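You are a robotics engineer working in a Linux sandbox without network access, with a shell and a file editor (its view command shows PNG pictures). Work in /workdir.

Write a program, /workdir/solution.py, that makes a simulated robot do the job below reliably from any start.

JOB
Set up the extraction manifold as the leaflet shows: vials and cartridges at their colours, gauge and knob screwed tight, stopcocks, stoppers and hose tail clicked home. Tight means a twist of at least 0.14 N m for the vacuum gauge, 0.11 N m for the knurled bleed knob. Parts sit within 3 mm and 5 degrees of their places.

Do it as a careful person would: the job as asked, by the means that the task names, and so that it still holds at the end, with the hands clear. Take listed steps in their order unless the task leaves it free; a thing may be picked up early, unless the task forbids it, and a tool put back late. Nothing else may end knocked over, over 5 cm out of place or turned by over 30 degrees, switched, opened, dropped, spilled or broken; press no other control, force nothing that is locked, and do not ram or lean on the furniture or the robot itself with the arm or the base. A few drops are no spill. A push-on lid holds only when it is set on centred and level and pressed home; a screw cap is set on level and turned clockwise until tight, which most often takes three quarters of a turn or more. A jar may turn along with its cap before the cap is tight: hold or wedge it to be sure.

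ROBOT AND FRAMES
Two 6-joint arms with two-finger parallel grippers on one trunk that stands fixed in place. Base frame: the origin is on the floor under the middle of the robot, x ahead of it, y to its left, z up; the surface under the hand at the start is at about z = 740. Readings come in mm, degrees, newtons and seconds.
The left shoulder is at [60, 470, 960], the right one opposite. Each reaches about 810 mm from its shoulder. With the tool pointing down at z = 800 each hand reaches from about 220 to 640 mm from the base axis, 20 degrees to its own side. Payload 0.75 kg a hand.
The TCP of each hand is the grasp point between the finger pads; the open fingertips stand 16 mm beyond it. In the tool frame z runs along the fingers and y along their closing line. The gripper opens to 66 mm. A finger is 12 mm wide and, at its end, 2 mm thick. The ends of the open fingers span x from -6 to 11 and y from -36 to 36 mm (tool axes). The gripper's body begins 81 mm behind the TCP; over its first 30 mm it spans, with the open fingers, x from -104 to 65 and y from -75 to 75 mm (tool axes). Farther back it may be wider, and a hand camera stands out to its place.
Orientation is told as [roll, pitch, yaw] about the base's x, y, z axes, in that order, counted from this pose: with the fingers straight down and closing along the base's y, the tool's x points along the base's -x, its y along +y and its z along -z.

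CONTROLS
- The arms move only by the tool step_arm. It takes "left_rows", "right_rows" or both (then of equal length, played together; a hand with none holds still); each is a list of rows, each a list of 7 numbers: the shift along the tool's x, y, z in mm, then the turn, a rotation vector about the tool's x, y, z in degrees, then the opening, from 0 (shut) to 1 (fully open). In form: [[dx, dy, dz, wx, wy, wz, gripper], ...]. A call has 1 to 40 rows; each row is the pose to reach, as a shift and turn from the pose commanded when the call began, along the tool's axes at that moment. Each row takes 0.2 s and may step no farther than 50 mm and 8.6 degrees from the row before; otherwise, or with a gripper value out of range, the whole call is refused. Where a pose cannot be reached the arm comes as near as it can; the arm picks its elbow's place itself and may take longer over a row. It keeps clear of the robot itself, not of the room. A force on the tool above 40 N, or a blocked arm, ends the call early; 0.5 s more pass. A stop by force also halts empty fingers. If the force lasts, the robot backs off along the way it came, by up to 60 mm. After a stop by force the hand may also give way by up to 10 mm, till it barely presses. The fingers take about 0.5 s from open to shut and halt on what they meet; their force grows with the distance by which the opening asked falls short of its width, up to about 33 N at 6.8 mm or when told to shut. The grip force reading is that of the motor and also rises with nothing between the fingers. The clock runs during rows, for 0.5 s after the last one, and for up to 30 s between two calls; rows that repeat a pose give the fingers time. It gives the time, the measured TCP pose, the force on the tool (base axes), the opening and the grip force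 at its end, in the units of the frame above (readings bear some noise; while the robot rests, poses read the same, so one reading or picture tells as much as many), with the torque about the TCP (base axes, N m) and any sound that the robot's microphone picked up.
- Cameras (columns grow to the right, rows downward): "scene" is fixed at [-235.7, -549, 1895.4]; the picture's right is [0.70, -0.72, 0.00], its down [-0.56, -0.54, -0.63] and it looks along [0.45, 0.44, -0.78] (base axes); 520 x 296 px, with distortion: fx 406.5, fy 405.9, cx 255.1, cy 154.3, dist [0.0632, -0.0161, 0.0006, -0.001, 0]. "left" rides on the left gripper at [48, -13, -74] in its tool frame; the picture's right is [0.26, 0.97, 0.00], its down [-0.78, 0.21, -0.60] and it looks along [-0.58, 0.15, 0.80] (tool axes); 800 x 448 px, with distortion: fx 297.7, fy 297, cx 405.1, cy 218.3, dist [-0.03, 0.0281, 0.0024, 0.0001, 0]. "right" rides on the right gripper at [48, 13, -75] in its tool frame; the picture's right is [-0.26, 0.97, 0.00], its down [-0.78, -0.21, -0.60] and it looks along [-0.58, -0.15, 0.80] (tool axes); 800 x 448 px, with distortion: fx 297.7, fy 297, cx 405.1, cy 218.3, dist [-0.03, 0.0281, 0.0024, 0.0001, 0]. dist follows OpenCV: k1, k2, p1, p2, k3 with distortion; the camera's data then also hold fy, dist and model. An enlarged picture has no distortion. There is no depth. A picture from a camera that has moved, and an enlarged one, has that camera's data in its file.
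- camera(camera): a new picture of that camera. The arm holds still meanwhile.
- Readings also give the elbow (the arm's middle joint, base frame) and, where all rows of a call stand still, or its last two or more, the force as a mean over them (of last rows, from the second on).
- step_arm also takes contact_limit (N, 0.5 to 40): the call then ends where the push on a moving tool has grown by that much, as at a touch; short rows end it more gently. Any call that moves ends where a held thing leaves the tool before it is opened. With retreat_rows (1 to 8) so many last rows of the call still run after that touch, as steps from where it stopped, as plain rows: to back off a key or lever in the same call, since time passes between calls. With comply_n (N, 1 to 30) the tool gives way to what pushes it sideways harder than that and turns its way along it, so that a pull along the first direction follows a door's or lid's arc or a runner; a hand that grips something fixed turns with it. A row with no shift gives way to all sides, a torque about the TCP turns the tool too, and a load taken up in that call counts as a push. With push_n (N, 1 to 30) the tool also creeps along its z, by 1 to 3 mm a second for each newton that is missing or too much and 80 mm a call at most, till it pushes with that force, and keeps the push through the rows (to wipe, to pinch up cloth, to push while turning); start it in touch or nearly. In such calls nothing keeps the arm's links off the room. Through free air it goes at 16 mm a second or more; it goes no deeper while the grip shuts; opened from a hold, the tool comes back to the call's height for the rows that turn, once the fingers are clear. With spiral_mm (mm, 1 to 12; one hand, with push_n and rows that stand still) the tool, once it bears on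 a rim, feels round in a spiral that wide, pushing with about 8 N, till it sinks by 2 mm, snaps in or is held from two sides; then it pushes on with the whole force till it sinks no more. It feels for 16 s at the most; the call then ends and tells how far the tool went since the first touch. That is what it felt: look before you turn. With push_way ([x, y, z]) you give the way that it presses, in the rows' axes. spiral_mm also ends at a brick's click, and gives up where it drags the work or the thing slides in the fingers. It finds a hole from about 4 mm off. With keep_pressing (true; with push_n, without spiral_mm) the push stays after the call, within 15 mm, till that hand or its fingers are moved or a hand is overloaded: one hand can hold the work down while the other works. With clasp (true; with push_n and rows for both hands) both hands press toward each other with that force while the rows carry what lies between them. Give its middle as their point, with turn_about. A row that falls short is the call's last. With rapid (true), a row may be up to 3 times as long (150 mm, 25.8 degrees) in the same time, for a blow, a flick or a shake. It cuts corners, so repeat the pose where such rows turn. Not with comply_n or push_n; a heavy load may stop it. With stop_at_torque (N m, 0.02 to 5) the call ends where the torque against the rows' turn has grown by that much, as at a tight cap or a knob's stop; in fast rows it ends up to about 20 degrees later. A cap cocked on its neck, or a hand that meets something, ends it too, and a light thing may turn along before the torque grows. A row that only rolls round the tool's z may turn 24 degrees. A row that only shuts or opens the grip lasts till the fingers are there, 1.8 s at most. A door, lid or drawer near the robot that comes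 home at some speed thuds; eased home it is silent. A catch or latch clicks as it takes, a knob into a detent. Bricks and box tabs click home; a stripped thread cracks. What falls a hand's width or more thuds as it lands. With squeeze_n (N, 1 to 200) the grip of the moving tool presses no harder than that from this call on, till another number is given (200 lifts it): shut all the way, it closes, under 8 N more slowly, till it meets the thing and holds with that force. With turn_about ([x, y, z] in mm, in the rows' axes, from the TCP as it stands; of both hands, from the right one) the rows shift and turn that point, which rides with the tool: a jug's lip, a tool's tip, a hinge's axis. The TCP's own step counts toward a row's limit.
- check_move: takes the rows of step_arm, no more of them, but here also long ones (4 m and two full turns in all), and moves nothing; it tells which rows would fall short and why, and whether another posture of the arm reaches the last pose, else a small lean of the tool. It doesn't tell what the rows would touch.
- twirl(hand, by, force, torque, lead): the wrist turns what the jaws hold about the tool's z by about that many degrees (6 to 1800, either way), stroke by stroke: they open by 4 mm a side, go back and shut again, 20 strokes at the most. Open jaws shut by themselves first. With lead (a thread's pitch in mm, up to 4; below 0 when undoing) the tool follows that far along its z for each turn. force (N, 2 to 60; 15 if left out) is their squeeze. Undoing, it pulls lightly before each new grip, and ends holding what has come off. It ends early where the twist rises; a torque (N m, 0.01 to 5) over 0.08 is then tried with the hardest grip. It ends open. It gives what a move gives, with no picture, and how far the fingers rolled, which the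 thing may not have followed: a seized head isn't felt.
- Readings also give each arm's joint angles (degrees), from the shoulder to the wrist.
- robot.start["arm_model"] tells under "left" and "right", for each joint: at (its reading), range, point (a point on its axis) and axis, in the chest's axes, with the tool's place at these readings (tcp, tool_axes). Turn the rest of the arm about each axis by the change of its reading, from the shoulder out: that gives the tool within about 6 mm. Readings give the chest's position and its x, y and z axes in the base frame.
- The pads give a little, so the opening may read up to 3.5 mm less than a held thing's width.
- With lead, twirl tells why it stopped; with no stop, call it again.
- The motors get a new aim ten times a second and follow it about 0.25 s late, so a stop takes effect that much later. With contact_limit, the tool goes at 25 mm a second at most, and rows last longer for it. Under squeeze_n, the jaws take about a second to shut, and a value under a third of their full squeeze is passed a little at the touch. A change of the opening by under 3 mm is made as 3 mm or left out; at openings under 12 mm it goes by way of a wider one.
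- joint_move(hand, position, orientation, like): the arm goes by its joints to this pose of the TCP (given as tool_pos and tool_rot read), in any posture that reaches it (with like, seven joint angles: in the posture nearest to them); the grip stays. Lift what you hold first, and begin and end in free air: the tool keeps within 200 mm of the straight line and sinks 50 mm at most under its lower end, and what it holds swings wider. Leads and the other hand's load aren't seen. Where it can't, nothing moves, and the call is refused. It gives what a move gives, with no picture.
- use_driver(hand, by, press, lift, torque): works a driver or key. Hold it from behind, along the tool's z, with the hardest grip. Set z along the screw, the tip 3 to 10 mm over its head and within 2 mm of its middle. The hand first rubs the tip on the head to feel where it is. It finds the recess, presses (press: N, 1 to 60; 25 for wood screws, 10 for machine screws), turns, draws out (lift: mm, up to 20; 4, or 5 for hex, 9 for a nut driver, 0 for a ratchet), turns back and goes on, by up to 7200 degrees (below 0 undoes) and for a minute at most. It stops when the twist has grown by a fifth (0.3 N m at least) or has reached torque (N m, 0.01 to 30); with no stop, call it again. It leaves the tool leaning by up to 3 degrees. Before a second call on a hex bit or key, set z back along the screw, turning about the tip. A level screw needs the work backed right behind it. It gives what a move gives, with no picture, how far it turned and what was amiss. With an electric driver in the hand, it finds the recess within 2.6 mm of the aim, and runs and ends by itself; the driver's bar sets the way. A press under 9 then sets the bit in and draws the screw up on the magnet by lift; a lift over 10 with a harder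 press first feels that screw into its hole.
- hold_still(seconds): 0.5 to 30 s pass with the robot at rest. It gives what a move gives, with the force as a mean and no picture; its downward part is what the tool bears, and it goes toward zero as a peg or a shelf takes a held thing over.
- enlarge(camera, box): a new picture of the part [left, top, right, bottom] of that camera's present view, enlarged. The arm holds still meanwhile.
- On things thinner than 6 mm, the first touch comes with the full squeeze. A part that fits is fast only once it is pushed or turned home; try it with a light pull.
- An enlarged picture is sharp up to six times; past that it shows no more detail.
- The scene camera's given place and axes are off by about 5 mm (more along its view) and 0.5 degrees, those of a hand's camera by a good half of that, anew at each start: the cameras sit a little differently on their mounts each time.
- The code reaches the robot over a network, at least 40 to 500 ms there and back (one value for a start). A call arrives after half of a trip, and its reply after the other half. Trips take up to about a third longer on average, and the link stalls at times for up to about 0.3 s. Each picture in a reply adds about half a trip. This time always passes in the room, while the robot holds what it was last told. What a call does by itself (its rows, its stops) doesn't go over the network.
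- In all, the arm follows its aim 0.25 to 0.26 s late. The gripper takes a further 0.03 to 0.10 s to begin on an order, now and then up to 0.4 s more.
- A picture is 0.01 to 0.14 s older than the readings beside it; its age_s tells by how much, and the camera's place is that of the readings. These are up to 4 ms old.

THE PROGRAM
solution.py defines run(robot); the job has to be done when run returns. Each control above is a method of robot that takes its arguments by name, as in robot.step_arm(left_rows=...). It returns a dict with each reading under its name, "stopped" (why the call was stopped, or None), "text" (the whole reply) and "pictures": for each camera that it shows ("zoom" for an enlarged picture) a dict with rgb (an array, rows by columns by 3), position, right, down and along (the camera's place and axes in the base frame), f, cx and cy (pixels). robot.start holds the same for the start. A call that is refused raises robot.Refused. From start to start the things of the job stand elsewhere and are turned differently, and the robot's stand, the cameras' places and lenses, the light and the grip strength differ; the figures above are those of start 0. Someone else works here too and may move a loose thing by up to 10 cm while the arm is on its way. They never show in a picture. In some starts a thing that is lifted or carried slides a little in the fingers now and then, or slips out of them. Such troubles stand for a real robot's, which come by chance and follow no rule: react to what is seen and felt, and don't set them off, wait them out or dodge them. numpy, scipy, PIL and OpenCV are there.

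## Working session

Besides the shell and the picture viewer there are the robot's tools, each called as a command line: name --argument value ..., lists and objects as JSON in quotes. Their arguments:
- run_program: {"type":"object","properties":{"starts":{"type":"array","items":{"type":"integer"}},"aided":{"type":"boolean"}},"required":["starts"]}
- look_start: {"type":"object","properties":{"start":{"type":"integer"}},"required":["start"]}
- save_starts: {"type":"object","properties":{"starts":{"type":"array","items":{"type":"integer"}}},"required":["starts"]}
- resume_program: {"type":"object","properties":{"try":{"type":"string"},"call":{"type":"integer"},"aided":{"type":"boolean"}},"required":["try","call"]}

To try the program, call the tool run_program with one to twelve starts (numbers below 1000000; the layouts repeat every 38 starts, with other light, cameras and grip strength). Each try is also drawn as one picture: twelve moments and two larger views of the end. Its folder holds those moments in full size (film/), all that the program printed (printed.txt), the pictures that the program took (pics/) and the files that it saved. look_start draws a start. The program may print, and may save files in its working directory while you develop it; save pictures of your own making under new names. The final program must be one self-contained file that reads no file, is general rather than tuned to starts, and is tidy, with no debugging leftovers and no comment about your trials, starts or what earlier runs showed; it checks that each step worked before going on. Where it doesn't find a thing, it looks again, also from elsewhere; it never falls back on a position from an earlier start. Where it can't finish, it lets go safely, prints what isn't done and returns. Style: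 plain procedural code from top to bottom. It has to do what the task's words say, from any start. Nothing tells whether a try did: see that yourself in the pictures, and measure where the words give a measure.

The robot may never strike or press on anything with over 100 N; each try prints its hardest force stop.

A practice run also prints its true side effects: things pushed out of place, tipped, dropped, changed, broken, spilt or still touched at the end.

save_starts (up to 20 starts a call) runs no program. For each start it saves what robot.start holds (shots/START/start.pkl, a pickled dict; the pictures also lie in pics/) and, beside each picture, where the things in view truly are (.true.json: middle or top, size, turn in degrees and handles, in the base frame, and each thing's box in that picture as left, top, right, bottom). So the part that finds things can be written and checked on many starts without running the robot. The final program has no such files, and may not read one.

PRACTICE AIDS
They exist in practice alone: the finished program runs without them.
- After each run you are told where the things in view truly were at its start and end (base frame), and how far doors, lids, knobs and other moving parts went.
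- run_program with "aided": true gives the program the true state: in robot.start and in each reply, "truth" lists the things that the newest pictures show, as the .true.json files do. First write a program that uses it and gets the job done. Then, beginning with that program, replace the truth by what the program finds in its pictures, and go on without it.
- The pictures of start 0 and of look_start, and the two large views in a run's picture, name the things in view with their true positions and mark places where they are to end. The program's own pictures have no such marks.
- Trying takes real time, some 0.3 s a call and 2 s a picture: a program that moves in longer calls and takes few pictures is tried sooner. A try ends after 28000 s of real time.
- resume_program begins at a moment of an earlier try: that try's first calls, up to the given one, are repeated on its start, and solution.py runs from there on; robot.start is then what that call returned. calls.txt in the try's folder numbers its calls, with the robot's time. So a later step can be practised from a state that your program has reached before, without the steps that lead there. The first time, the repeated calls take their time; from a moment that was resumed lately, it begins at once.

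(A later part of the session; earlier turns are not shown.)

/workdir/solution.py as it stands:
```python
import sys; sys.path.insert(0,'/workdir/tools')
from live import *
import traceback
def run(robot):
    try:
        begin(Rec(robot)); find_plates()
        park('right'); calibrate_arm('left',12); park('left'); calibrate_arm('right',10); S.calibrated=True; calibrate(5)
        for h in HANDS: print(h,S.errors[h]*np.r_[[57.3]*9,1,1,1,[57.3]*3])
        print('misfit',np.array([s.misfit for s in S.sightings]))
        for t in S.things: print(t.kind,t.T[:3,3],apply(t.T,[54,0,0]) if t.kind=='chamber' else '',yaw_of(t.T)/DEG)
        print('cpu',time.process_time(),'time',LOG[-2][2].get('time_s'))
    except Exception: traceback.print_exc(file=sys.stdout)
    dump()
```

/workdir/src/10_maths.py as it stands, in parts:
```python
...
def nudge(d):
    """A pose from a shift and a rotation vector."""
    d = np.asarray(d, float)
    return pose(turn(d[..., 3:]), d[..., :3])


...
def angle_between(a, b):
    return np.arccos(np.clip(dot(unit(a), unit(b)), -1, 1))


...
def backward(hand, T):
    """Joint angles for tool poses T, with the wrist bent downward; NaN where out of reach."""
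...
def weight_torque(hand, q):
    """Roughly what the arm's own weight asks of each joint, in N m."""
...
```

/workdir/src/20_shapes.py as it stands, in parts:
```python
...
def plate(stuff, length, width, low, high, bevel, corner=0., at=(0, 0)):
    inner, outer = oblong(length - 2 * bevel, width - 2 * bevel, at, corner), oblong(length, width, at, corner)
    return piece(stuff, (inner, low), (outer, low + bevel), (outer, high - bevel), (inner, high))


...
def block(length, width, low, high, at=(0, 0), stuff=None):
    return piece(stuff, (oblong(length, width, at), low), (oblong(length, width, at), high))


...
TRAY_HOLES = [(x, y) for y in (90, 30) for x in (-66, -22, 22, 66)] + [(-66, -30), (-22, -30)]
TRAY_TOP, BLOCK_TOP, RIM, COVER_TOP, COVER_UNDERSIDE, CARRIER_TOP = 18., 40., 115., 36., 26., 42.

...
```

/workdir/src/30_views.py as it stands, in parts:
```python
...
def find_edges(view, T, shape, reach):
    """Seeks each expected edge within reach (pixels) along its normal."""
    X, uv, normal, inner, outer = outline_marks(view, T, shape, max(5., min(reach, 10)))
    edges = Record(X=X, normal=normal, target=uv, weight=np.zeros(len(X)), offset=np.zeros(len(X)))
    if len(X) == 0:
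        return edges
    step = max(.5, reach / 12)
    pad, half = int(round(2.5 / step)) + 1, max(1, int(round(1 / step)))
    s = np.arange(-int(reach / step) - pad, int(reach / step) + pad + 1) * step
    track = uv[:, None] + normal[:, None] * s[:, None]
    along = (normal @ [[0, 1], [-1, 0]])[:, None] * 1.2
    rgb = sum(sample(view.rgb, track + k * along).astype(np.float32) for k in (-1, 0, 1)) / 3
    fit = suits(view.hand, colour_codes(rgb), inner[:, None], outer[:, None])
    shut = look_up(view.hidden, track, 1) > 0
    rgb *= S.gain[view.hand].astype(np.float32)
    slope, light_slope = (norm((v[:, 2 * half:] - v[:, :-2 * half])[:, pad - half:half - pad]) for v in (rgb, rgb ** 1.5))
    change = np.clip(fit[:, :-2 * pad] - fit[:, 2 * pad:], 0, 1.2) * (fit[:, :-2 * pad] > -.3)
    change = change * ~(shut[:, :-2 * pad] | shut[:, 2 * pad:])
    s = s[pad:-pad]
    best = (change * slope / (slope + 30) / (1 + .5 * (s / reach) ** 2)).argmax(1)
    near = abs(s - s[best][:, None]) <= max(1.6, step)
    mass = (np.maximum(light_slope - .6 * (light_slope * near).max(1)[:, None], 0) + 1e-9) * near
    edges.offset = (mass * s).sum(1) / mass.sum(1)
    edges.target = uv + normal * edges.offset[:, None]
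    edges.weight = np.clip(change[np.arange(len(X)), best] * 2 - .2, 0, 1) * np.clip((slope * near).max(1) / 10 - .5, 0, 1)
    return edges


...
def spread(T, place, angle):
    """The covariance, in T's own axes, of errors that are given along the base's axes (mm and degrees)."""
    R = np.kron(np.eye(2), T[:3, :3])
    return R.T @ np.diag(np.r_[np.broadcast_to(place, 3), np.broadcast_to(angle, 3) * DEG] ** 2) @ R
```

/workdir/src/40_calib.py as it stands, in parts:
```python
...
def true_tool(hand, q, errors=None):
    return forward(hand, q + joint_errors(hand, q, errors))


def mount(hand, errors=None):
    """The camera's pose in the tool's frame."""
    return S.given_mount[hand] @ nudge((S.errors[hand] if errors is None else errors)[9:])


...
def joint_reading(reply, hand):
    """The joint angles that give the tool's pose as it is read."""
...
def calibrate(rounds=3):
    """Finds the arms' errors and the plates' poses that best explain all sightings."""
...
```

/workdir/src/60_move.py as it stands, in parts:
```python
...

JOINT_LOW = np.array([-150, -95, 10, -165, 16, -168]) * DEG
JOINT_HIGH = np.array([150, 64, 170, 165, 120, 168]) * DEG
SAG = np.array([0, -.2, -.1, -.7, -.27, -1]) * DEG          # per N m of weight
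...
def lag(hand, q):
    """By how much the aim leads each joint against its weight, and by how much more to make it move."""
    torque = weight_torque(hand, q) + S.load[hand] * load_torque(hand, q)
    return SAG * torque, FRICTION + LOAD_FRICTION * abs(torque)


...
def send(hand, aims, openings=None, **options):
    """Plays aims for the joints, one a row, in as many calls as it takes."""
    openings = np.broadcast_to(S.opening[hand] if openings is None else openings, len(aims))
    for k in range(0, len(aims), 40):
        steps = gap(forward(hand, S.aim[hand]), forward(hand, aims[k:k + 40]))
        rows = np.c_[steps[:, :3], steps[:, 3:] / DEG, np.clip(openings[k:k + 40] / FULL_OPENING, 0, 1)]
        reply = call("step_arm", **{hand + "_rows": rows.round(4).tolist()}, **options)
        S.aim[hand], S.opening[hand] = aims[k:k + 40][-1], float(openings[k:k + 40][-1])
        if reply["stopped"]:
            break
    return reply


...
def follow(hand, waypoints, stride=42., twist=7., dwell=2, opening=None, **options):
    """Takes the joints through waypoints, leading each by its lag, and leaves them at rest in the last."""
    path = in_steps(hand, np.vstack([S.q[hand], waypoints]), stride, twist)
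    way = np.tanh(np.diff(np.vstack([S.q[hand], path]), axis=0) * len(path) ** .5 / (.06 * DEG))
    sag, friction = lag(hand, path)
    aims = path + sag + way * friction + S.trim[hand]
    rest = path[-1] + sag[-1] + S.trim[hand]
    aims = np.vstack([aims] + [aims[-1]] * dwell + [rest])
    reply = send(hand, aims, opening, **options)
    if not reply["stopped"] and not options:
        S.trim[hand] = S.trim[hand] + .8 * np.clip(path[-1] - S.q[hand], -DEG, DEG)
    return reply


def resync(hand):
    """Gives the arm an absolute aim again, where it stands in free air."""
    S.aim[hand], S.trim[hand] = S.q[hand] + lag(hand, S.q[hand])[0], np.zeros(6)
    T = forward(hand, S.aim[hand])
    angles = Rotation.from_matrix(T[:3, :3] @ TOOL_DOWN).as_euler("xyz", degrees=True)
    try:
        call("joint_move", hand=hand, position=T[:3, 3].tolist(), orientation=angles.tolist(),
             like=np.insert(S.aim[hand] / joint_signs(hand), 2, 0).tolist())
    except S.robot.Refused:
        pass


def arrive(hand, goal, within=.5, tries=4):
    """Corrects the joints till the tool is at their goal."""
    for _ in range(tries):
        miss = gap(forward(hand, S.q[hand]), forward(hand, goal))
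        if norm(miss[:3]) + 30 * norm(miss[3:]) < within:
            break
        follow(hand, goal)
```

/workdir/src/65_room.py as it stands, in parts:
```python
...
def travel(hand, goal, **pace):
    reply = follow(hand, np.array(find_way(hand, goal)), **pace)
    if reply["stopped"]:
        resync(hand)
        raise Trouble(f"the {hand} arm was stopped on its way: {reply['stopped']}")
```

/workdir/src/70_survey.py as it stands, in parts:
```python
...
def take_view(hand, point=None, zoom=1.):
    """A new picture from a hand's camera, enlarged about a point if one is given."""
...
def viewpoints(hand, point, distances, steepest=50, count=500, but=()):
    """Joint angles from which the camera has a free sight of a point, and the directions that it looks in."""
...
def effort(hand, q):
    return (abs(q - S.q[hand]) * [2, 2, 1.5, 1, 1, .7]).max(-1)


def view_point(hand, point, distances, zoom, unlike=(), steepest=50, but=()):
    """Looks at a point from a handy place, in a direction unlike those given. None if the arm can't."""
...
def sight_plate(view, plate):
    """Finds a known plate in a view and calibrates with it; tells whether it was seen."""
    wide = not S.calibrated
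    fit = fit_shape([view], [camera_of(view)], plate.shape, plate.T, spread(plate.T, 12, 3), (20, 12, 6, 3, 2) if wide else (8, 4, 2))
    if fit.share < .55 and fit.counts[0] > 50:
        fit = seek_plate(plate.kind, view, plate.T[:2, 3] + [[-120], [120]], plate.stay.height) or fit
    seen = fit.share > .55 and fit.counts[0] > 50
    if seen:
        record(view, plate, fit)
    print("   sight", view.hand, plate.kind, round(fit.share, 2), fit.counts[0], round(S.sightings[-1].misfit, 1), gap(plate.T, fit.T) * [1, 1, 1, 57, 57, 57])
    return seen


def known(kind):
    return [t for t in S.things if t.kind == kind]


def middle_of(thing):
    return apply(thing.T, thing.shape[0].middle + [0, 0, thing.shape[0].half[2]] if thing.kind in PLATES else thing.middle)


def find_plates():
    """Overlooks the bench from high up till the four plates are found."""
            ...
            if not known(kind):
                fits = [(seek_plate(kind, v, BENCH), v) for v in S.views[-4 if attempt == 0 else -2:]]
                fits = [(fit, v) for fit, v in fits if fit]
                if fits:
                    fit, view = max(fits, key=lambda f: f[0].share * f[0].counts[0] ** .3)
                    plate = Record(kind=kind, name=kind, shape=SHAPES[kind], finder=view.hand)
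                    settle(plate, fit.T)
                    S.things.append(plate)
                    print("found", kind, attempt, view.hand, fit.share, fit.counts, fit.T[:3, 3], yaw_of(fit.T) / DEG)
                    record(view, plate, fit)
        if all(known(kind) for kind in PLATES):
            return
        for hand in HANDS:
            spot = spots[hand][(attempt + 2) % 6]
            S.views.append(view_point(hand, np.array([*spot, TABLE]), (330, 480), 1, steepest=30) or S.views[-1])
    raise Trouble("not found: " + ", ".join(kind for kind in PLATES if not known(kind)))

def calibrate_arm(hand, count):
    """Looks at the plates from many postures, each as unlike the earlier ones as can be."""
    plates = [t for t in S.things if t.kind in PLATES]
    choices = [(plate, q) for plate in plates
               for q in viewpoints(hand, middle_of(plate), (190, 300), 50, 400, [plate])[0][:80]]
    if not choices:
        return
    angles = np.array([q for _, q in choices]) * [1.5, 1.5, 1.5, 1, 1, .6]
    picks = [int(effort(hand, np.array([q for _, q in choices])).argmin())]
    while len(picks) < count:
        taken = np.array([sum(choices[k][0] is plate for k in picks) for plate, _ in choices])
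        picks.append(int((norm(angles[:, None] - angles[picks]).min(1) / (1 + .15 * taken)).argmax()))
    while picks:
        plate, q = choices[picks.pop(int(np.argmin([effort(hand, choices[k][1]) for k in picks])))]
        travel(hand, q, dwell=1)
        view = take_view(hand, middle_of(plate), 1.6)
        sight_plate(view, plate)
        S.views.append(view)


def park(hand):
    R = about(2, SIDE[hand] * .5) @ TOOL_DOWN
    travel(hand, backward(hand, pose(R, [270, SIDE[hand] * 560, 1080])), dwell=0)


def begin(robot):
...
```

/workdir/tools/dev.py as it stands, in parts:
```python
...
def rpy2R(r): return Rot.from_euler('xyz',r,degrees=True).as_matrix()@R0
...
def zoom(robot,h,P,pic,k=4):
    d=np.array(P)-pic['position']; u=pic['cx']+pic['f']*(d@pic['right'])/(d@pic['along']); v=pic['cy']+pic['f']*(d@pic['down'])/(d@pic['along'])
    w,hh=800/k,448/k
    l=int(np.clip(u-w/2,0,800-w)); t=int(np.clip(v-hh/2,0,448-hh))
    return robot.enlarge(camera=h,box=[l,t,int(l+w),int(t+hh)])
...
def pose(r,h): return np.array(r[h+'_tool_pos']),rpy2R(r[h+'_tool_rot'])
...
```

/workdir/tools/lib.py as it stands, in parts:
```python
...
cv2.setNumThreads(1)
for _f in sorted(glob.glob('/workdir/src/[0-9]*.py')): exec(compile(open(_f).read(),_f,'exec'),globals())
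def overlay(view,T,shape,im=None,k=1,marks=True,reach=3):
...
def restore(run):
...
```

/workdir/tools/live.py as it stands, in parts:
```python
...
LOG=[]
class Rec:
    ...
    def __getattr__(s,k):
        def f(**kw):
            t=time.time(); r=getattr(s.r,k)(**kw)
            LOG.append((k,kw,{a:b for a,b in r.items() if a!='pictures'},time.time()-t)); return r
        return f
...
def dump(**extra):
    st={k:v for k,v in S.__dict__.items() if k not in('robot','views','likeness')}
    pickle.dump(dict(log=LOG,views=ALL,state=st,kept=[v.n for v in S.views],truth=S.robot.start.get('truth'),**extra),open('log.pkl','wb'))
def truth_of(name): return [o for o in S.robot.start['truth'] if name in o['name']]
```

run_program --starts '[0,3]' --aided true

```text
start 0: the program ran to its end; ended at 17 s after 9 calls; force stops 0; side effects: none; picture: runs/010_start0/film.png
truly, at the start (base frame, mm): glass manifold chamber middle [436.0, 187.0, 797.0], turned 65.0 degrees; vial carrier middle [283.0, 522.0, 788.0], turned -91.0 degrees; manifold cover middle [618.0, 541.0, 772.0], turned -147.0 degrees; red collection vial middle [382.0, 501.0, 786.0], turned 145.0 degrees; red extraction cartridge middle [442.0, -133.0, 790.0], turned -95.0 degrees; yellow collection vial middle [409.0, 657.0, 786.0], turned 171.0 degrees; yellow extraction cartridge middle [667.0, -170.0, 782.0], turned 42.0 degrees; green collection vial middle [391.0, 412.0, 786.0], turned -88.0 degrees; green extraction cartridge middle [544.0, -97.0, 782.0], turned -31.0 degrees; blue collection vial middle [448.0, 540.0, 786.0], turned -27.0 degrees; blue extraction cartridge middle [535.0, -164.0, 782.0], turned -137.0 degrees; stopcock middle [382.0, -84.0, 769.0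], turned -95.0 degrees; stopcock middle [378.0, -127.0, 769.0], turned -95.0 degrees; stopcock middle [375.0, -171.0, 769.0], turned -95.0 degrees; stopcock middle [556.0, -351.0, 745.0], turned -31.0 degrees; port stopper middle [326.0, -79.0, 763.0], turned -95.0 degrees
truly, at the end (base frame, mm): glass manifold chamber middle [436.0, 187.0, 797.0], turned 65.0 degrees; vial carrier middle [283.0, 522.0, 788.0], turned -91.0 degrees; manifold cover middle [618.0, 541.0, 772.0], turned -147.0 degrees; red collection vial middle [382.0, 501.0, 786.0], turned 145.0 degrees; red extraction cartridge middle [442.0, -133.0, 790.0], turned -95.0 degrees; yellow collection vial middle [409.0, 657.0, 786.0], turned 171.0 degrees; yellow extraction cartridge middle [667.0, -170.0, 782.0], turned 42.0 degrees; green collection vial middle [391.0, 412.0, 786.0], turned -88.0 degrees; green extraction cartridge middle [544.0, -97.0, 782.0], turned -31.0 degrees; blue collection vial middle [448.0, 540.0, 786.0], turned -27.0 degrees; blue extraction cartridge middle [535.0, -164.0, 782.0], turned -137.0 degrees; stopcock middle [382.0, -84.0, 769.0], turned -95.0 degrees; stopcock middle [378.0, -127.0, 769.0], turned -95.0 degrees; stopcock middle [375.0, -171.0, 769.0], turned -95.0 degrees; stopcock middle [556.0, -351.0, 745.0], turned -31.0 degrees; port stopper middle [326.0, -79.0, 763.0], turned -95.0 degrees
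Traceback (most recent call last):
  File "solution.py", line 6, in run
    begin(Rec(robot)); find_plates()
                       ~~~~~~~~~~~^^
  File "/workdir/src/70_survey.py", line 138, in find_plates
    if sight_fingers(hand):
       ~~~~~~~~~~~~~^^^^^^
  File "/workdir/src/70_survey.py", line 74, in sight_fingers
    fit = fit_shape([view], [mount(hand)], blades, np.eye(4), spread(np.eye(4), 6, .3), (60, 30, 12, 6, 3, 2))
  File "/workdir/src/30_views.py", line 178, in fit_shape
    found = [find_edges(v, inv(C) @ T, shape, reach) for v, C in zip(views, cameras)]
             ~~~~~~~~~~^^^^^^^^^^^^^^^^^^^^^^^^^^^^^
  File "/workdir/src/30_views.py", line 154, in find_edges
    best = (change * slope / (slope + 30) / (1 + .5 * (s / reach) ** 2)).argmax(1)
            ~~~~~~~^~~~~~~
ValueError: operands could not be broadcast together with shapes (120,25) (120,0)

start 3: the program ran to its end; ended at 14 s after 9 calls; force stops 0; side effects: none; picture: runs/010_start3/film.png
truly, at the start (base frame, mm): glass manifold chamber middle [492.0, 68.0, 797.0], turned -90.0 degrees; vial carrier middle [264.0, 417.0, 788.0], turned -91.0 degrees; manifold cover middle [642.0, 477.0, 772.0], turned -173.0 degrees; red collection vial middle [402.0, 388.0, 786.0], turned -64.0 degrees; red extraction cartridge middle [693.0, -208.0, 782.0], turned 168.0 degrees; yellow collection vial middle [499.0, 579.0, 786.0], turned -174.0 degrees; yellow extraction cartridge middle [505.0, -321.0, 790.0], turned -90.0 degrees; green collection vial middle [314.0, 215.0, 786.0], turned -116.0 degrees; green extraction cartridge middle [369.0, -40.0, 782.0], turned 47.0 degrees; blue collection vial middle [369.0, 464.0, 786.0], turned -93.0 degrees; blue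 extraction cartridge middle [610.0, -245.0, 782.0], turned -176.0 degrees; stopcock middle [406.0, -123.0, 745.0], turned 179.0 degrees; stopcock middle [441.0, -233.0, 769.0], turned -90.0 degrees; stopcock middle [441.0, -277.0, 769.0], turned -90.0 degrees; stopcock middle [428.0, -414.0, 745.0], turned -10.0 degrees; port stopper middle [385.0, -189.0, 763.0], turned -90.0 degrees
truly, at the end (base frame, mm): glass manifold chamber middle [492.0, 68.0, 797.0], turned -90.0 degrees; vial carrier middle [264.0, 417.0, 788.0], turned -91.0 degrees; manifold cover middle [642.0, 477.0, 772.0], turned -173.0 degrees; red collection vial middle [402.0, 388.0, 786.0], turned -64.0 degrees; red extraction cartridge middle [693.0, -208.0, 782.0], turned 168.0 degrees; yellow collection vial middle [499.0, 579.0, 786.0], turned -174.0 degrees; yellow extraction cartridge middle [505.0, -321.0, 790.0], turned -90.0 degrees; green collection vial middle [314.0, 215.0, 786.0], turned -116.0 degrees; green extraction cartridge middle [369.0, -40.0, 782.0], turned 47.0 degrees; blue collection vial middle [369.0, 464.0, 786.0], turned -93.0 degrees; blue extraction cartridge middle [610.0, -245.0, 782.0], turned -176.0 degrees; stopcock middle [406.0, -123.0, 745.0], turned 179.0 degrees; stopcock middle [441.0, -233.0, 769.0], turned -90.0 degrees; stopcock middle [441.0, -277.0, 769.0], turned -90.0 degrees; stopcock middle [428.0, -414.0, 745.0], turned -10.0 degrees; port stopper middle [385.0, -189.0, 763.0], turned -90.0 degrees
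Traceback (most recent call last):
  File "solution.py", line 6, in run
    begin(Rec(robot)); find_plates()
                       ~~~~~~~~~~~^^
  File "/workdir/src/70_survey.py", line 138, in find_plates
    if sight_fingers(hand):
       ~~~~~~~~~~~~~^^^^^^
  File "/workdir/src/70_survey.py", line 74, in sight_fingers
    fit = fit_shape([view], [mount(hand)], blades, np.eye(4), spread(np.eye(4), 6, .3), (60, 30, 12, 6, 3, 2))
  File "/workdir/src/30_views.py", line 178, in fit_shape
    found = [find_edges(v, inv(C) @ T, shape, reach) for v, C in zip(views, cameras)]
             ~~~~~~~~~~^^^^^^^^^^^^^^^^^^^^^^^^^^^^^
  File "/workdir/src/30_views.py", line 154, in find_edges
    best = (change * slope / (slope + 30) / (1 + .5 * (s / reach) ** 2)).argmax(1)
            ~~~~~~~^~~~~~~
ValueError: operands could not be broadcast together with shapes (120,25) (120,0)
```

```bash
cd /workdir && python3 - <<'E'
s=open('src/30_views.py').read()
s=s.replace("pad, half = int(round(2.5 / step)) + 1, max(1, int(round(1 / step)))","pad, half = max(2, int(round(2.5 / step)) + 1), max(1, int(round(1 / step)))")
open('src/30_views.py','w').write(s)
E
sed -i 's/traceback.print_exc(file=sys.stdout)/print("".join(traceback.format_exc().splitlines(True)[-5:]))/' solution.py
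```

```text
(no output)
```

run_program --starts '[3]' --aided true

```text
start 3: the program ran to its end; ended at 88 s after 39 calls; force stops 0; side effects: none; picture: runs/011_start3/film.png
truly, at the start (base frame, mm): glass manifold chamber middle [492.0, 68.0, 797.0], turned -90.0 degrees; vial carrier middle [264.0, 417.0, 788.0], turned -91.0 degrees; manifold cover middle [642.0, 477.0, 772.0], turned -173.0 degrees; red collection vial middle [402.0, 388.0, 786.0], turned -64.0 degrees; red extraction cartridge middle [693.0, -208.0, 782.0], turned 168.0 degrees; yellow collection vial middle [499.0, 579.0, 786.0], turned -174.0 degrees; yellow extraction cartridge middle [505.0, -321.0, 790.0], turned -90.0 degrees; green collection vial middle [314.0, 215.0, 786.0], turned -116.0 degrees; green extraction cartridge middle [369.0, -40.0, 782.0], turned 47.0 degrees; blue collection vial middle [369.0, 464.0, 786.0], turned -93.0 degrees; blue extraction cartridge middle [610.0, -245.0, 782.0], turned -176.0 degrees; stopcock middle [406.0, -123.0, 745.0], turned 179.0 degrees; stopcock middle [441.0, -233.0, 769.0], turned -90.0 degrees; stopcock middle [441.0, -277.0, 769.0], turned -90.0 degrees; stopcock middle [428.0, -414.0, 745.0], turned -10.0 degrees; port stopper middle [385.0, -189.0, 763.0], turned -90.0 degrees
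truly, at the end (base frame, mm): glass manifold chamber middle [492.0, 68.0, 797.0], turned -90.0 degrees; vial carrier middle [264.0, 417.0, 788.0], turned -91.0 degrees; manifold cover middle [642.0, 477.0, 772.0], turned -173.0 degrees; red collection vial middle [402.0, 388.0, 786.0], turned -64.0 degrees; red extraction cartridge middle [693.0, -208.0, 782.0], turned 168.0 degrees; yellow collection vial middle [499.0, 579.0, 786.0], turned -174.0 degrees; yellow extraction cartridge middle [505.0, -321.0, 790.0], turned -90.0 degrees; green collection vial middle [314.0, 215.0, 786.0], turned -116.0 degrees; green extraction cartridge middle [369.0, -40.0, 782.0], turned 47.0 degrees; blue collection vial middle [369.0, 464.0, 786.0], turned -93.0 degrees; blue extraction cartridge middle [610.0, -245.0, 782.0], turned -176.0 degrees; stopcock middle [406.0, -123.0, 745.0], turned 179.0 degrees; stopcock middle [441.0, -233.0, 769.0], turned -90.0 degrees; stopcock middle [441.0, -277.0, 769.0], turned -90.0 degrees; stopcock middle [428.0, -414.0, 745.0], turned -10.0 degrees; port stopper middle [385.0, -189.0, 763.0], turned -90.0 degrees
found chamber 0 right 0.8072326576825485 [98] [482.49 140.5  741.81] -90.36817064841205
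found tray 0 right 0.7514498053907274 [217] [ 398.73 -259.38  753.5 ] -89.6790112188375
found cover 0 left 0.9231153512463987 [201] [637.71 454.03 734.16] -171.48350347983418
found carrier 0 left 0.8076729218838579 [231] [259.65 421.65 743.51] -88.7468152938604
   sight left carrier 0.76 375 0.6 [ 0.73  4.63 -1.95  0.48  0.36  0.95]
   sight left carrier 0.94 448 0.7 [ 1.04  0.19  0.1  -0.16 -0.3  -0.01]
   sight left carrier 0.78 378 2.5 [ 3.14 -5.11 -0.49 -1.38 -0.72  0.38]
   sight left carrier 0.89 398 6.3 [-1.37  0.49 -1.13  0.76  0.49  0.17]
   sight left carrier 0.86 431 3.5 [ 1.41  3.45  1.22  0.71 -0.54 -0.22]
   sight left carrier 0.82 364 4.2 [ 1.24  1.85  0.59  0.17 -0.34  0.44]
   sight left carrier 0.75 320 4.9 [-1.66  0.74 -0.74 -0.28 -0.24  0.35]
   sight left chamber 0.86 174 2.7 [ 2.    0.09 -0.81 -0.03 -0.78 -0.04]
   sight left tray 0.74 311 11.6 [ 0.02  3.92  6.52  0.02 -0.61  0.48]
   sight left chamber 0.68 187 12.2 [-3.29  0.3  -2.14  2.07  0.63  0.67]
   sight left carrier 0.79 84 2.9 [-1.6   6.66 -7.61  1.4  -1.04 -0.83]
           ~~~~~~~~~~~~^^
Refused: row 1 steps farther than a row can; nothing moved
```

```bash
cd /workdir && cat > /tmp/t7.py <<'E'
import sys; sys.path.insert(0,'tools')
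from lib import *
D,V=restore('011_start3'); L=D['log']
print({h:S.trim[h]/DEG for h in HANDS})
for k,kw,r,t in L:
    if k=='step_arm':
        h=[h for h in HANDS if h+'_rows' in kw][0]; print(h,len(kw[h+'_rows']),r['time_s'],round(t,1),joint_reading(r,h)/DEG,[l for l in r['text'].split('\n') if not l.startswith(('left','right','chest','truth','time'))]); last=r
for v in V[6:]:
    r=[l for l in L[:v.call] if l[0]=='step_arm'][-1][2]; print((v.q-joint_reading(r,v.hand))/DEG)
for k in range(5): calibrate(5)
print(np.array([s.misfit for s in S.sightings]),S.errors['left']*np.r_[[57.3]*9,1,1,1,[57.3]*3])
E
python3 /tmp/t7.py
```

```text
{'left': array([-0.71, -0.89,  0.7 , -1.  ,  1.  , -0.33]), 'right': array([-0.1 , -0.29,  0.17, -0.08,  0.14, -0.12])}
left 16 5.5 3.7 [ 22.71 -24.   109.89   0.01  94.15  -5.79] []
right 12 8.6 3.7 [-23.   -24.14 110.    -0.1   94.29   5.4 ] []
left 7 10.7 1.9 [ 18.95 -13.88  97.52  -3.85  93.69   6.51] []
left 11 13.8 2.5 [ -4.17   8.03  78.06 -30.07  97.53 -47.41] []
right 11 17.2 3.0 [-1.22 -2.86 94.41 34.08 91.38 56.42] []
right 12 20.5 3.6 [ 31.94  22.13  63.29  28.72  75.7  123.64] []
right 18 28.8 6.4 [-23.11 -23.96 110.04   0.1   93.98   5.7 ] []
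left 9 31.4 3.1 [ -3.9    8.89 100.92 -12.01  97.98 -47.51] []
left 16 35.5 4.0 [ 20.19 -33.4  145.92 -26.07  66.22 -90.91] []
left 39 44.2 9.0 [ -0.84  -2.97 120.59 -10.92  79.51 127.3 ] []
left 11 47.4 3.0 [  6.84 -61.14 157.21 -15.56  62.51 141.1 ] []
left 14 51.1 3.6 [-65.79 -13.87 130.34  22.18  84.81  96.99] []
left 20 56.1 5.4 [-72.38 -57.72 156.08  22.8   79.93  -6.64] []
left 24 61.9 6.3 [ -79.98  -20.8   142.72   25.06   78.35 -159.71] []
left 21 67.1 4.5 [-50.47  53.63  30.29  -3.19  76.67 -23.93] []
left 23 72.7 5.4 [ -52.84   57.64   32.71  -31.72   55.51 -126.63] []
left 40 81.8 9.1 [-63.14  42.86  54.11  22.93  62.11  95.47] []
left 8 84.0 2.9 [-64.51  42.04  56.18  29.86  62.19 123.05] []
left 22 87.7 3.7 [-109.36   -9.69  116.13   24.79   84.59  122.28] []
[-0.04 -0.1   0.17  0.13 -0.09 -0.02]
[ 0.01  0.06 -0.03  0.19  0.09 -0.06]
[ 0.02 -0.15  0.17 -0.02  0.16  0.02]
[ 0.07 -0.06 -0.03 -0.02  0.28  0.03]
[-0.02 -0.16  0.09 -0.15  0.13  0.06]
[-0.07 -0.01 -0.03 -0.04 -0.05 -0.01]
[-0.03 -0.14  0.06 -0.01  0.19  0.11]
[-0.04  0.02 -0.03 -0.   -0.   -0.12]
[-0.02  0.09 -0.22  0.14  0.31 -0.27]
[ 0.01 -0.13  0.21 -0.51  0.05  0.5 ]
[-0.05 -0.12  0.03 -0.19  0.22  0.12]
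[ 4.8   0.38  4.49  5.46  2.45  2.18  1.81  3.44  4.84  6.93  2.27  3.18  5.45  5.59  6.38 13.11  2.83] [-1.16 -0.26 -0.29  4.78  0.29  0.91  0.04  0.13  0.1   0.41  1.28 -7.91 -0.08 -0.1  -0.02]
```

```bash
cd /workdir && cat >> tools/lib.py <<'E'
def report_cal(free=True,rows=True):
    if free:
        for t in S.things:
            if t.kind in PLATES: t.stay.slack=spread(t.T,[100,100,10],[.1,.1,50])
    calibrate(8)
    for h in HANDS: print(h,S.errors[h]*np.r_[[57.3]*9,1,1,1,[57.3]*3])
    print({t.kind:np.round(t.stay.T[2,3]-t.stay.height,1).item() for t in S.things if t.kind in PLATES})
    for s in S.sightings:
        if s.plate:
            m=gap(s.stay.T,true_tool(s.hand,s.q)@mount(s.hand)@s.seen); 
            if rows: print(s.hand,s.plate.kind,round(s.misfit,1),np.r_[s.stay.T[:3,:3]@m[:3],s.stay.T[:3,:3]@m[3:]/DEG],weight_torque(s.hand,s.q)[1:3])
    print('misfit',np.percentile([s.misfit for s in S.sightings],[50,80,100]))
E
cat > /tmp/t7.py <<'E'
import sys; sys.path.insert(0,'tools')
from lib import *
D,V=restore('011_start3'); L=D['log']
report_cal()
aim={}
import dev
for k,kw,r,t in L:
    if k=='joint_move': aim[kw['hand']]=pose(dev.rpy2R(kw['orientation']),kw['position'])
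    if k=='step_arm':
        h=[h for h in HANDS if h+'_rows' in kw][0]; R=np.array(kw[h+'_rows']); A=aim[h]@nudge(R[:,:6]*[1,1,1,DEG,DEG,DEG]); aim[h]=A[-1]
        q=joint_reading(r,h); qa=backward(h,A); print(h,len(R),(qa[-1]-q-lag(h,q)[0])/DEG,(qa[-2]-qa[-1])/DEG)
E
python3 /tmp/t7.py
```

```text
left [-1.38 -0.04 -0.31  4.74  0.17  0.87  0.03  0.14 -0.04  0.59  1.06 -8.08 -0.07 -0.09 -0.01]
right [ 0.9  -0.2  -0.14 -3.28 -0.34  0.68 -0.01 -0.   -0.   -1.49  1.5  -1.62 -0.02 -0.09 -0.2 ]
{'chamber': -6.0, 'tray': 1.6, 'cover': -4.2, 'carrier': -0.6}
right chamber 3.3 [ 1.93  1.1  -2.58  0.13 -2.17 -0.39] [6.89 3.79]
right tray 3.7 [ 0.77 -0.05  1.69  1.16 -0.53  0.04] [6.89 3.79]
left cover 0.5 [ 0.05 -0.16  0.03 -0.22 -0.06 -0.02] [5.5  3.62]
left carrier 1.6 [-0.32  0.42 -0.44  0.19  0.31 -0.23] [5.5  3.62]
left carrier 1.6 [-0.17  0.32 -0.38  0.06 -0.03 -0.07] [5.08 3.13]
left carrier 4.0 [ 0.27  0.23  0.67 -0.25  0.01 -0.01] [1.22 3.37]
left carrier 4.9 [-1.78 -0.69 -1.71 -0.56  1.24  0.17] [3.76 2.96]
left carrier 5.3 [-1.41 -0.44 -0.54  0.02 -0.07  0.11] [-0.57  3.8 ]
left carrier 1.9 [-0.19 -0.26  0.3  -0.06 -0.07 -0.07] [2.71 2.98]
left carrier 2.0 [ 0.37 -0.56  0.2   0.01 -0.03  0.05] [-0.44  3.7 ]
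left carrier 4.6 [ 0.54 -0.08 -0.46 -0.1   0.28  0.05] [1.83 2.79]
left chamber 4.1 [ 0.54 -1.15 -0.16 -0.32  0.36 -0.08] [9.07 3.91]
left tray 1.9 [-0.39  0.01 -0.13 -0.12  0.13  0.  ] [9.29 3.97]
left chamber 8.5 [-0.25  1.92  1.11  1.01 -1.95  0.39] [8.34 3.78]
left carrier 2.8 [ 6.22  1.76 -7.55 -0.96 -1.42 -0.78] [3.44 3.3 ]
misfit [3.26 4.87 8.49]
left 16 [ 0.49 -0.58  0.47 -0.01  0.08  0.34] [ 0.17 -0.76  0.52 -0.03  0.22  0.18]
right 12 [-0.2  -0.44  0.37  0.1  -0.06  0.05] [-0.17 -0.76  0.52 -0.05  0.22 -0.18]
left 7 [-0.18 -0.05 -0.09  0.06  0.01 -0.22] [-0.17  0.86 -0.52 -0.12 -0.21  0.18]
left 11 [-0.01  0.02  0.21 -0.06 -0.22 -0.  ] [-0.17  1.05 -0.51 -0.12  0.22 -0.18]
right 11 [ 0.12 -0.09 -0.03 -0.14  0.05  0.34] [ 0.17  0.95 -0.51  0.12 -0.22  0.18]
right 12 [-0.05  0.3  -0.11  0.02 -0.08  0.03] [ 0.17  1.18 -0.53 -0.12 -0.22  0.18]
right 18 [-0.12 -0.41  0.24 -0.1   0.19 -0.17] [-0.17 -0.76  0.52 -0.12  0.22 -0.18]
left 9 [ 0.04  0.01 -0.    0.09 -0.04  0.04] [ 0.12  0.99  0.46  0.12  0.2  -0.  ]
left 16 [-0.16 -0.13  0.1   0.05 -0.02 -0.  ] [ 0.17 -0.66  0.49 -0.12 -0.22 -0.18]
left 39 [ 0.19  0.   -0.22  0.02  0.1  -0.04] [-0.17  0.89 -0.45  0.12  0.22  0.18]
left 11 [ 0.1  -0.32  0.09  0.08 -0.02  0.06] [ 0.17 -0.6   0.53 -0.12 -0.22  0.18]
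left 14 [ 0.26 -0.04 -0.02  0.1  -0.15  0.26] [-0.17  0.8  -0.45  0.12  0.22 -0.18]
left 20 [-0.18  0.01 -0.    0.01  0.22 -0.14] [-0.17 -0.59  0.52  0.06 -0.22 -0.18]
left 24 [-0.08  0.07 -0.27 -0.21  0.23 -0.02] [-0.17  0.72 -0.43  0.12 -0.21 -0.18]
left 21 [ 0.01 -0.46  1.17 -0.11 -0.47 -0.05] [ 0.17  1.36 -0.54 -0.12 -0.22  0.18]
left 23 [ 0.05  0.04 -0.72  0.12  0.12 -0.15] [-0.16  1.39  0.54 -0.12 -0.22 -0.18]
left 40 [-0.15 -1.25  0.29  0.21  0.13  0.51] [ 0.28  0.21 -0.48 -1.42 -0.09 -5.9 ]
left 8 [ 0.11 -0.1  -0.08 -0.27  0.24  0.26] [-0.17 -1.3   0.53  0.12  0.22  0.18]
left 22 [-35.8  -39.55  46.85  -4.01  18.09  -0.44] [-0.17 -0.61  0.44 -0.12  0.22 -0.18]
```

```bash
cd /workdir && python3 - <<'E'
import pickle,sys
sys.path.insert(0,'tools')
from lib import *
D=pickle.load(open('runs/011_start3/log.pkl','rb'))
r=[l for l in D['log'] if l[0]=='step_arm'][-1][2]
print(r['text'][:900]); print(r.keys(),r['stopped'])
E
tail -5 runs/011_start3/calls.txt | cut -c1-300
```

```text
time_s: 87.7
left_tool_pos: [51.5, 194.3, 1002.4]
left_tool_rot: [-23.2, 13.5, 120.8]
left_contact_force: [-1.8, -10.5, -0.4]
left_torque: [-0.3, 0.05, -0.12]
left_width: 66.0
left_grasp_force: 0.0
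left_joint angles: [109.4, -9.7, 0.0, 116.1, -24.8, 84.6, -122.3]
left_elbow: [57.1, 462.1, 1265.9]
left hand out of reach, approached as far as the arm can: row 13 (row 13: the arm would meet the robot's body; short by 33.0 mm and 4.0 degrees)
right_tool_pos: [271.7, -560.6, 1079.7]
right_tool_rot: [0.0, -0.2, -28.8]
right_contact_force: [0.9, -0.9, 0.1]
right_torque: [0.01, 0.0, -0.01]
right_width: 66.0
right_grasp_force: 0.1
right_joint angles: [-23.1, -24.4, 0.0, 110.2, 0.0, 94.0, 5.7]
right_elbow: [-4.0, -443.0, 1258.0]
left joints allow a turn about the tool's z of: [0.0, -290.0]
chest position: [-0.0, 0.2, 959.9]
chest axes: [[1.0, 0.0, 0.0], [0.0, 1.0, 0.0], [0.0, 0.0, 1.0]]
dict_keys(['stopped', 'text', 'time_s', 'left_tool_pos', 'left_tool_rot', 'left_contact_force', 'left_torque', 'left_width', 'left_grasp_force', 'left_joint angles', 'left_elbow', 'left hand out of reach, approached as far as the arm can', 'right_tool_pos', 'right_tool_rot', 'right_contact_force', 'right_torque', 'right_width', 'right_grasp_force', 'right_joint angles', 'right_elbow', "left joints allow a turn about the tool's z of", 'chest position', 'chest axes', 'truth']) None
34 81.8 s step_arm
35 84.0 s step_arm
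36 84.2 s enlarge
37 87.7 s step_arm
38 87.8 s enlarge
```

View /workdir/runs/011_start3/film.png

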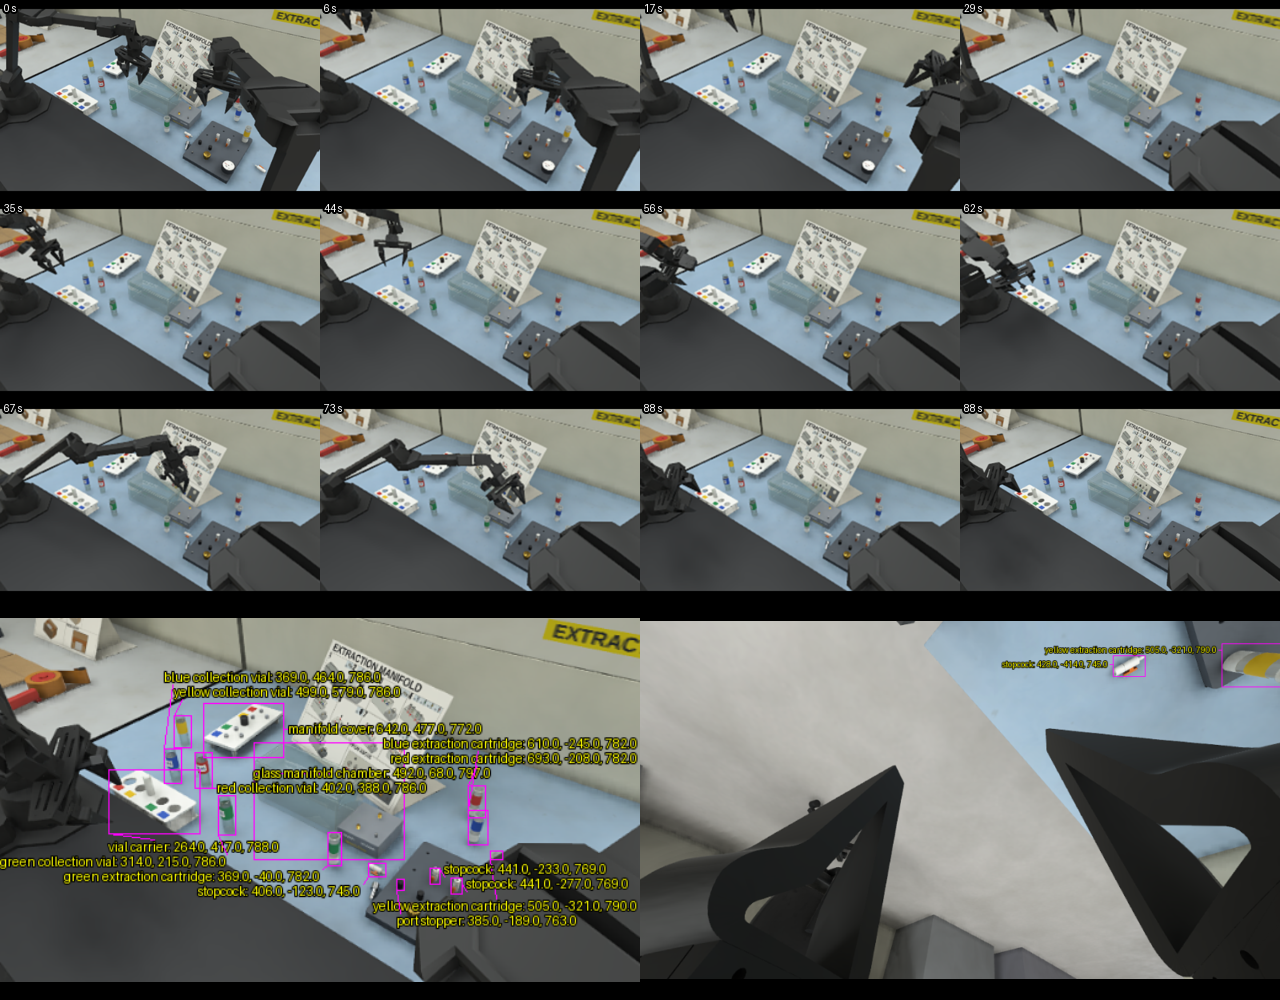

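```bash
cd /workdir && python3 - <<'E'
s=open('src/60_move.py').read()
s=s.replace("JOINT_LOW = np.array([-150,","JOINT_LOW = np.array([-100,").replace("JOINT_HIGH = np.array([150,","JOINT_HIGH = np.array([100,")
s=s.replace('''        if reply["stopped"]:
            break
    return reply''','''        if "out of reach" in reply["text"]:
            reply["stopped"] = reply["stopped"] or "out of reach"
        if reply["stopped"]:
            S.aim[hand] = S.q[hand] + lag(hand, S.q[hand])[0] + S.trim[hand]
            break
    return reply''')
s=s.replace('''    reply = send(hand, aims, opening, **options)
    if not reply["stopped"] and not options:
        S.trim[hand] = S.trim[hand] + .8 * np.clip(path[-1] - S.q[hand], -DEG, DEG)
    return reply''','''    return send(hand, aims, opening, **options)''')
s=s.replace('''        follow(hand, goal)
''','''        if follow(hand, goal, dwell=3)["stopped"]:
            break
        S.trim[hand] = S.trim[hand] + .7 * np.clip(goal - S.q[hand], -.5 * DEG, .5 * DEG)
''')
open('src/60_move.py','w').write(s)
s=open('src/20_shapes.py').read()
s=s.replace("18., 40., 115.","18., 34., 115.")
open('src/20_shapes.py','w').write(s)
s=open('src/70_survey.py').read()
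s=s.replace('''    print("   sight", view.hand, plate.kind, round(fit.share, 2), fit.counts[0], round(S.sightings[-1].misfit, 1), gap(plate.T, fit.T) * [1, 1, 1, 57, 57, 57])
''','''    note("sight", view.hand, plate.kind, fit.share, fit.counts[0], S.sightings[-1].misfit, gap(plate.T, fit.T) * [1, 1, 1, 57, 57, 57])
''').replace('print("found"','note("found"')
s=s.replace("/ (1 + .15 * taken))","/ (1 + .3 * taken))")
open('src/70_survey.py','w').write(s)
s=open('tools/lib.py').read()
s=s.replace("for _f in sorted(","""NOTES=[]; ECHO=[True]; CLOCK=[0]
def note(*a):
    line=f'{CLOCK[0]:.0f} '+' '.join(f'{x:.2f}' if isinstance(x,(float,np.floating)) else str(x) for x in a)
    if ECHO[0]: print(line)
    else:
        with open('notes.txt','a') as f: f.write(line+'\\n')
for _f in sorted(""")
open('tools/lib.py','w').write(s)
s=open('tools/live.py').read()
s=s.replace("LOG=[]\n","LOG=[]; ECHO[0]=False\n").replace("time.time()-t)); return r","time.time()-t)); CLOCK[0]=r.get('time_s',CLOCK[0]); return r")
s+='''
def all_truth():
    T={}
    for r in [S.robot.start]+[l[2] for l in LOG]:
        for o in r.get('truth') or []: T[(o['name'],*o['centre'])]=o
    return list(T.values())
def guarded(fn):
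    import traceback
    def run(robot):
        try: fn(Rec(robot))
        except Exception: print("".join(traceback.format_exc().splitlines(True)[-7:])); note(traceback.format_exc())
        print('cpu',round(time.process_time()),'calls',len(LOG)); dump()
    return run
'''
open('tools/live.py','w').write(s)
E
cat > solution.py <<'E'
import sys; sys.path.insert(0,'/workdir/tools')
from live import *
@guarded
def run(robot):
    begin(robot); find_plates()
    park('right'); calibrate_arm('left',12); park('left'); calibrate_arm('right',10); S.calibrated=True; calibrate(5)
    print('misfit',np.array([s.misfit for s in S.sightings]).round(0).astype(int))
    S.unknown[0].shape[0]=block(700,2000,0,835,(540,0))
    for x,y in ((300,-100),(300,-330),(480,-380),(600,-200),(500,-50)):
        S.views.append(view_point('right',np.array([x,y,750.]),(300,380),1.8,steepest=35) or S.views[-1])
    seen=set()
    for o in all_truth():
        key=(o['name'].split()[-1],o['tilt']>20,o['foot_top_z'][0]>742)
        if key in seen or o['centre'][1]>100 or key[0] in('chamber','holder','cover','carrier','leaflet','vial'): continue
        seen.add(key); un=[]; S.tag=o
        for k in range(3):
            P=np.array(o['centre'],float); q,sight=viewpoints('right',P,(170,230),72,1500,known('tray'))
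            if not len(q): break
            cost=effort('right',q)*.3+3*abs(angle_between(sight,-EZ)-[1.2,1.1,.4][k])+sum(8*np.maximum(1.2-angle_between(sight,u),0) for u in un)
            i=cost.argmin(); un.append(sight[i]); travel('right',q[i],dwell=3); take_view('right',P,2.5 if key[0]=='cartridge' else 5)
    park('right')
    for o,z in ((truth_of('vial')[1],2.5),(truth_of('red collection')[0],2.5),(truth_of('carrier')[0],1.6),(truth_of('cover')[0],1.6),(truth_of('chamber')[0],1.5),(dict(name='block',centre=middle_of(known('chamber')[0])),3)):
        un=[]; S.tag=o
        for k in range(4 if z!=2.5 else 1):
            P=np.array(o['centre'],float); q,sight=viewpoints('left',P,(200,280),78,3000,[t for t in S.things if t.kind!='tray'])
            if not len(q): break
            cost=effort('left',q)*.3+3*abs(angle_between(sight,-EZ)-[1.3,1.3,.9,.3][k])+sum(8*np.maximum(1.2-angle_between(sight,u),0) for u in un)
            i=cost.argmin(); un.append(sight[i]); travel('left',q[i],dwell=3); take_view('left',P,z)
    park('left')
E
```

```text
(no output)
```

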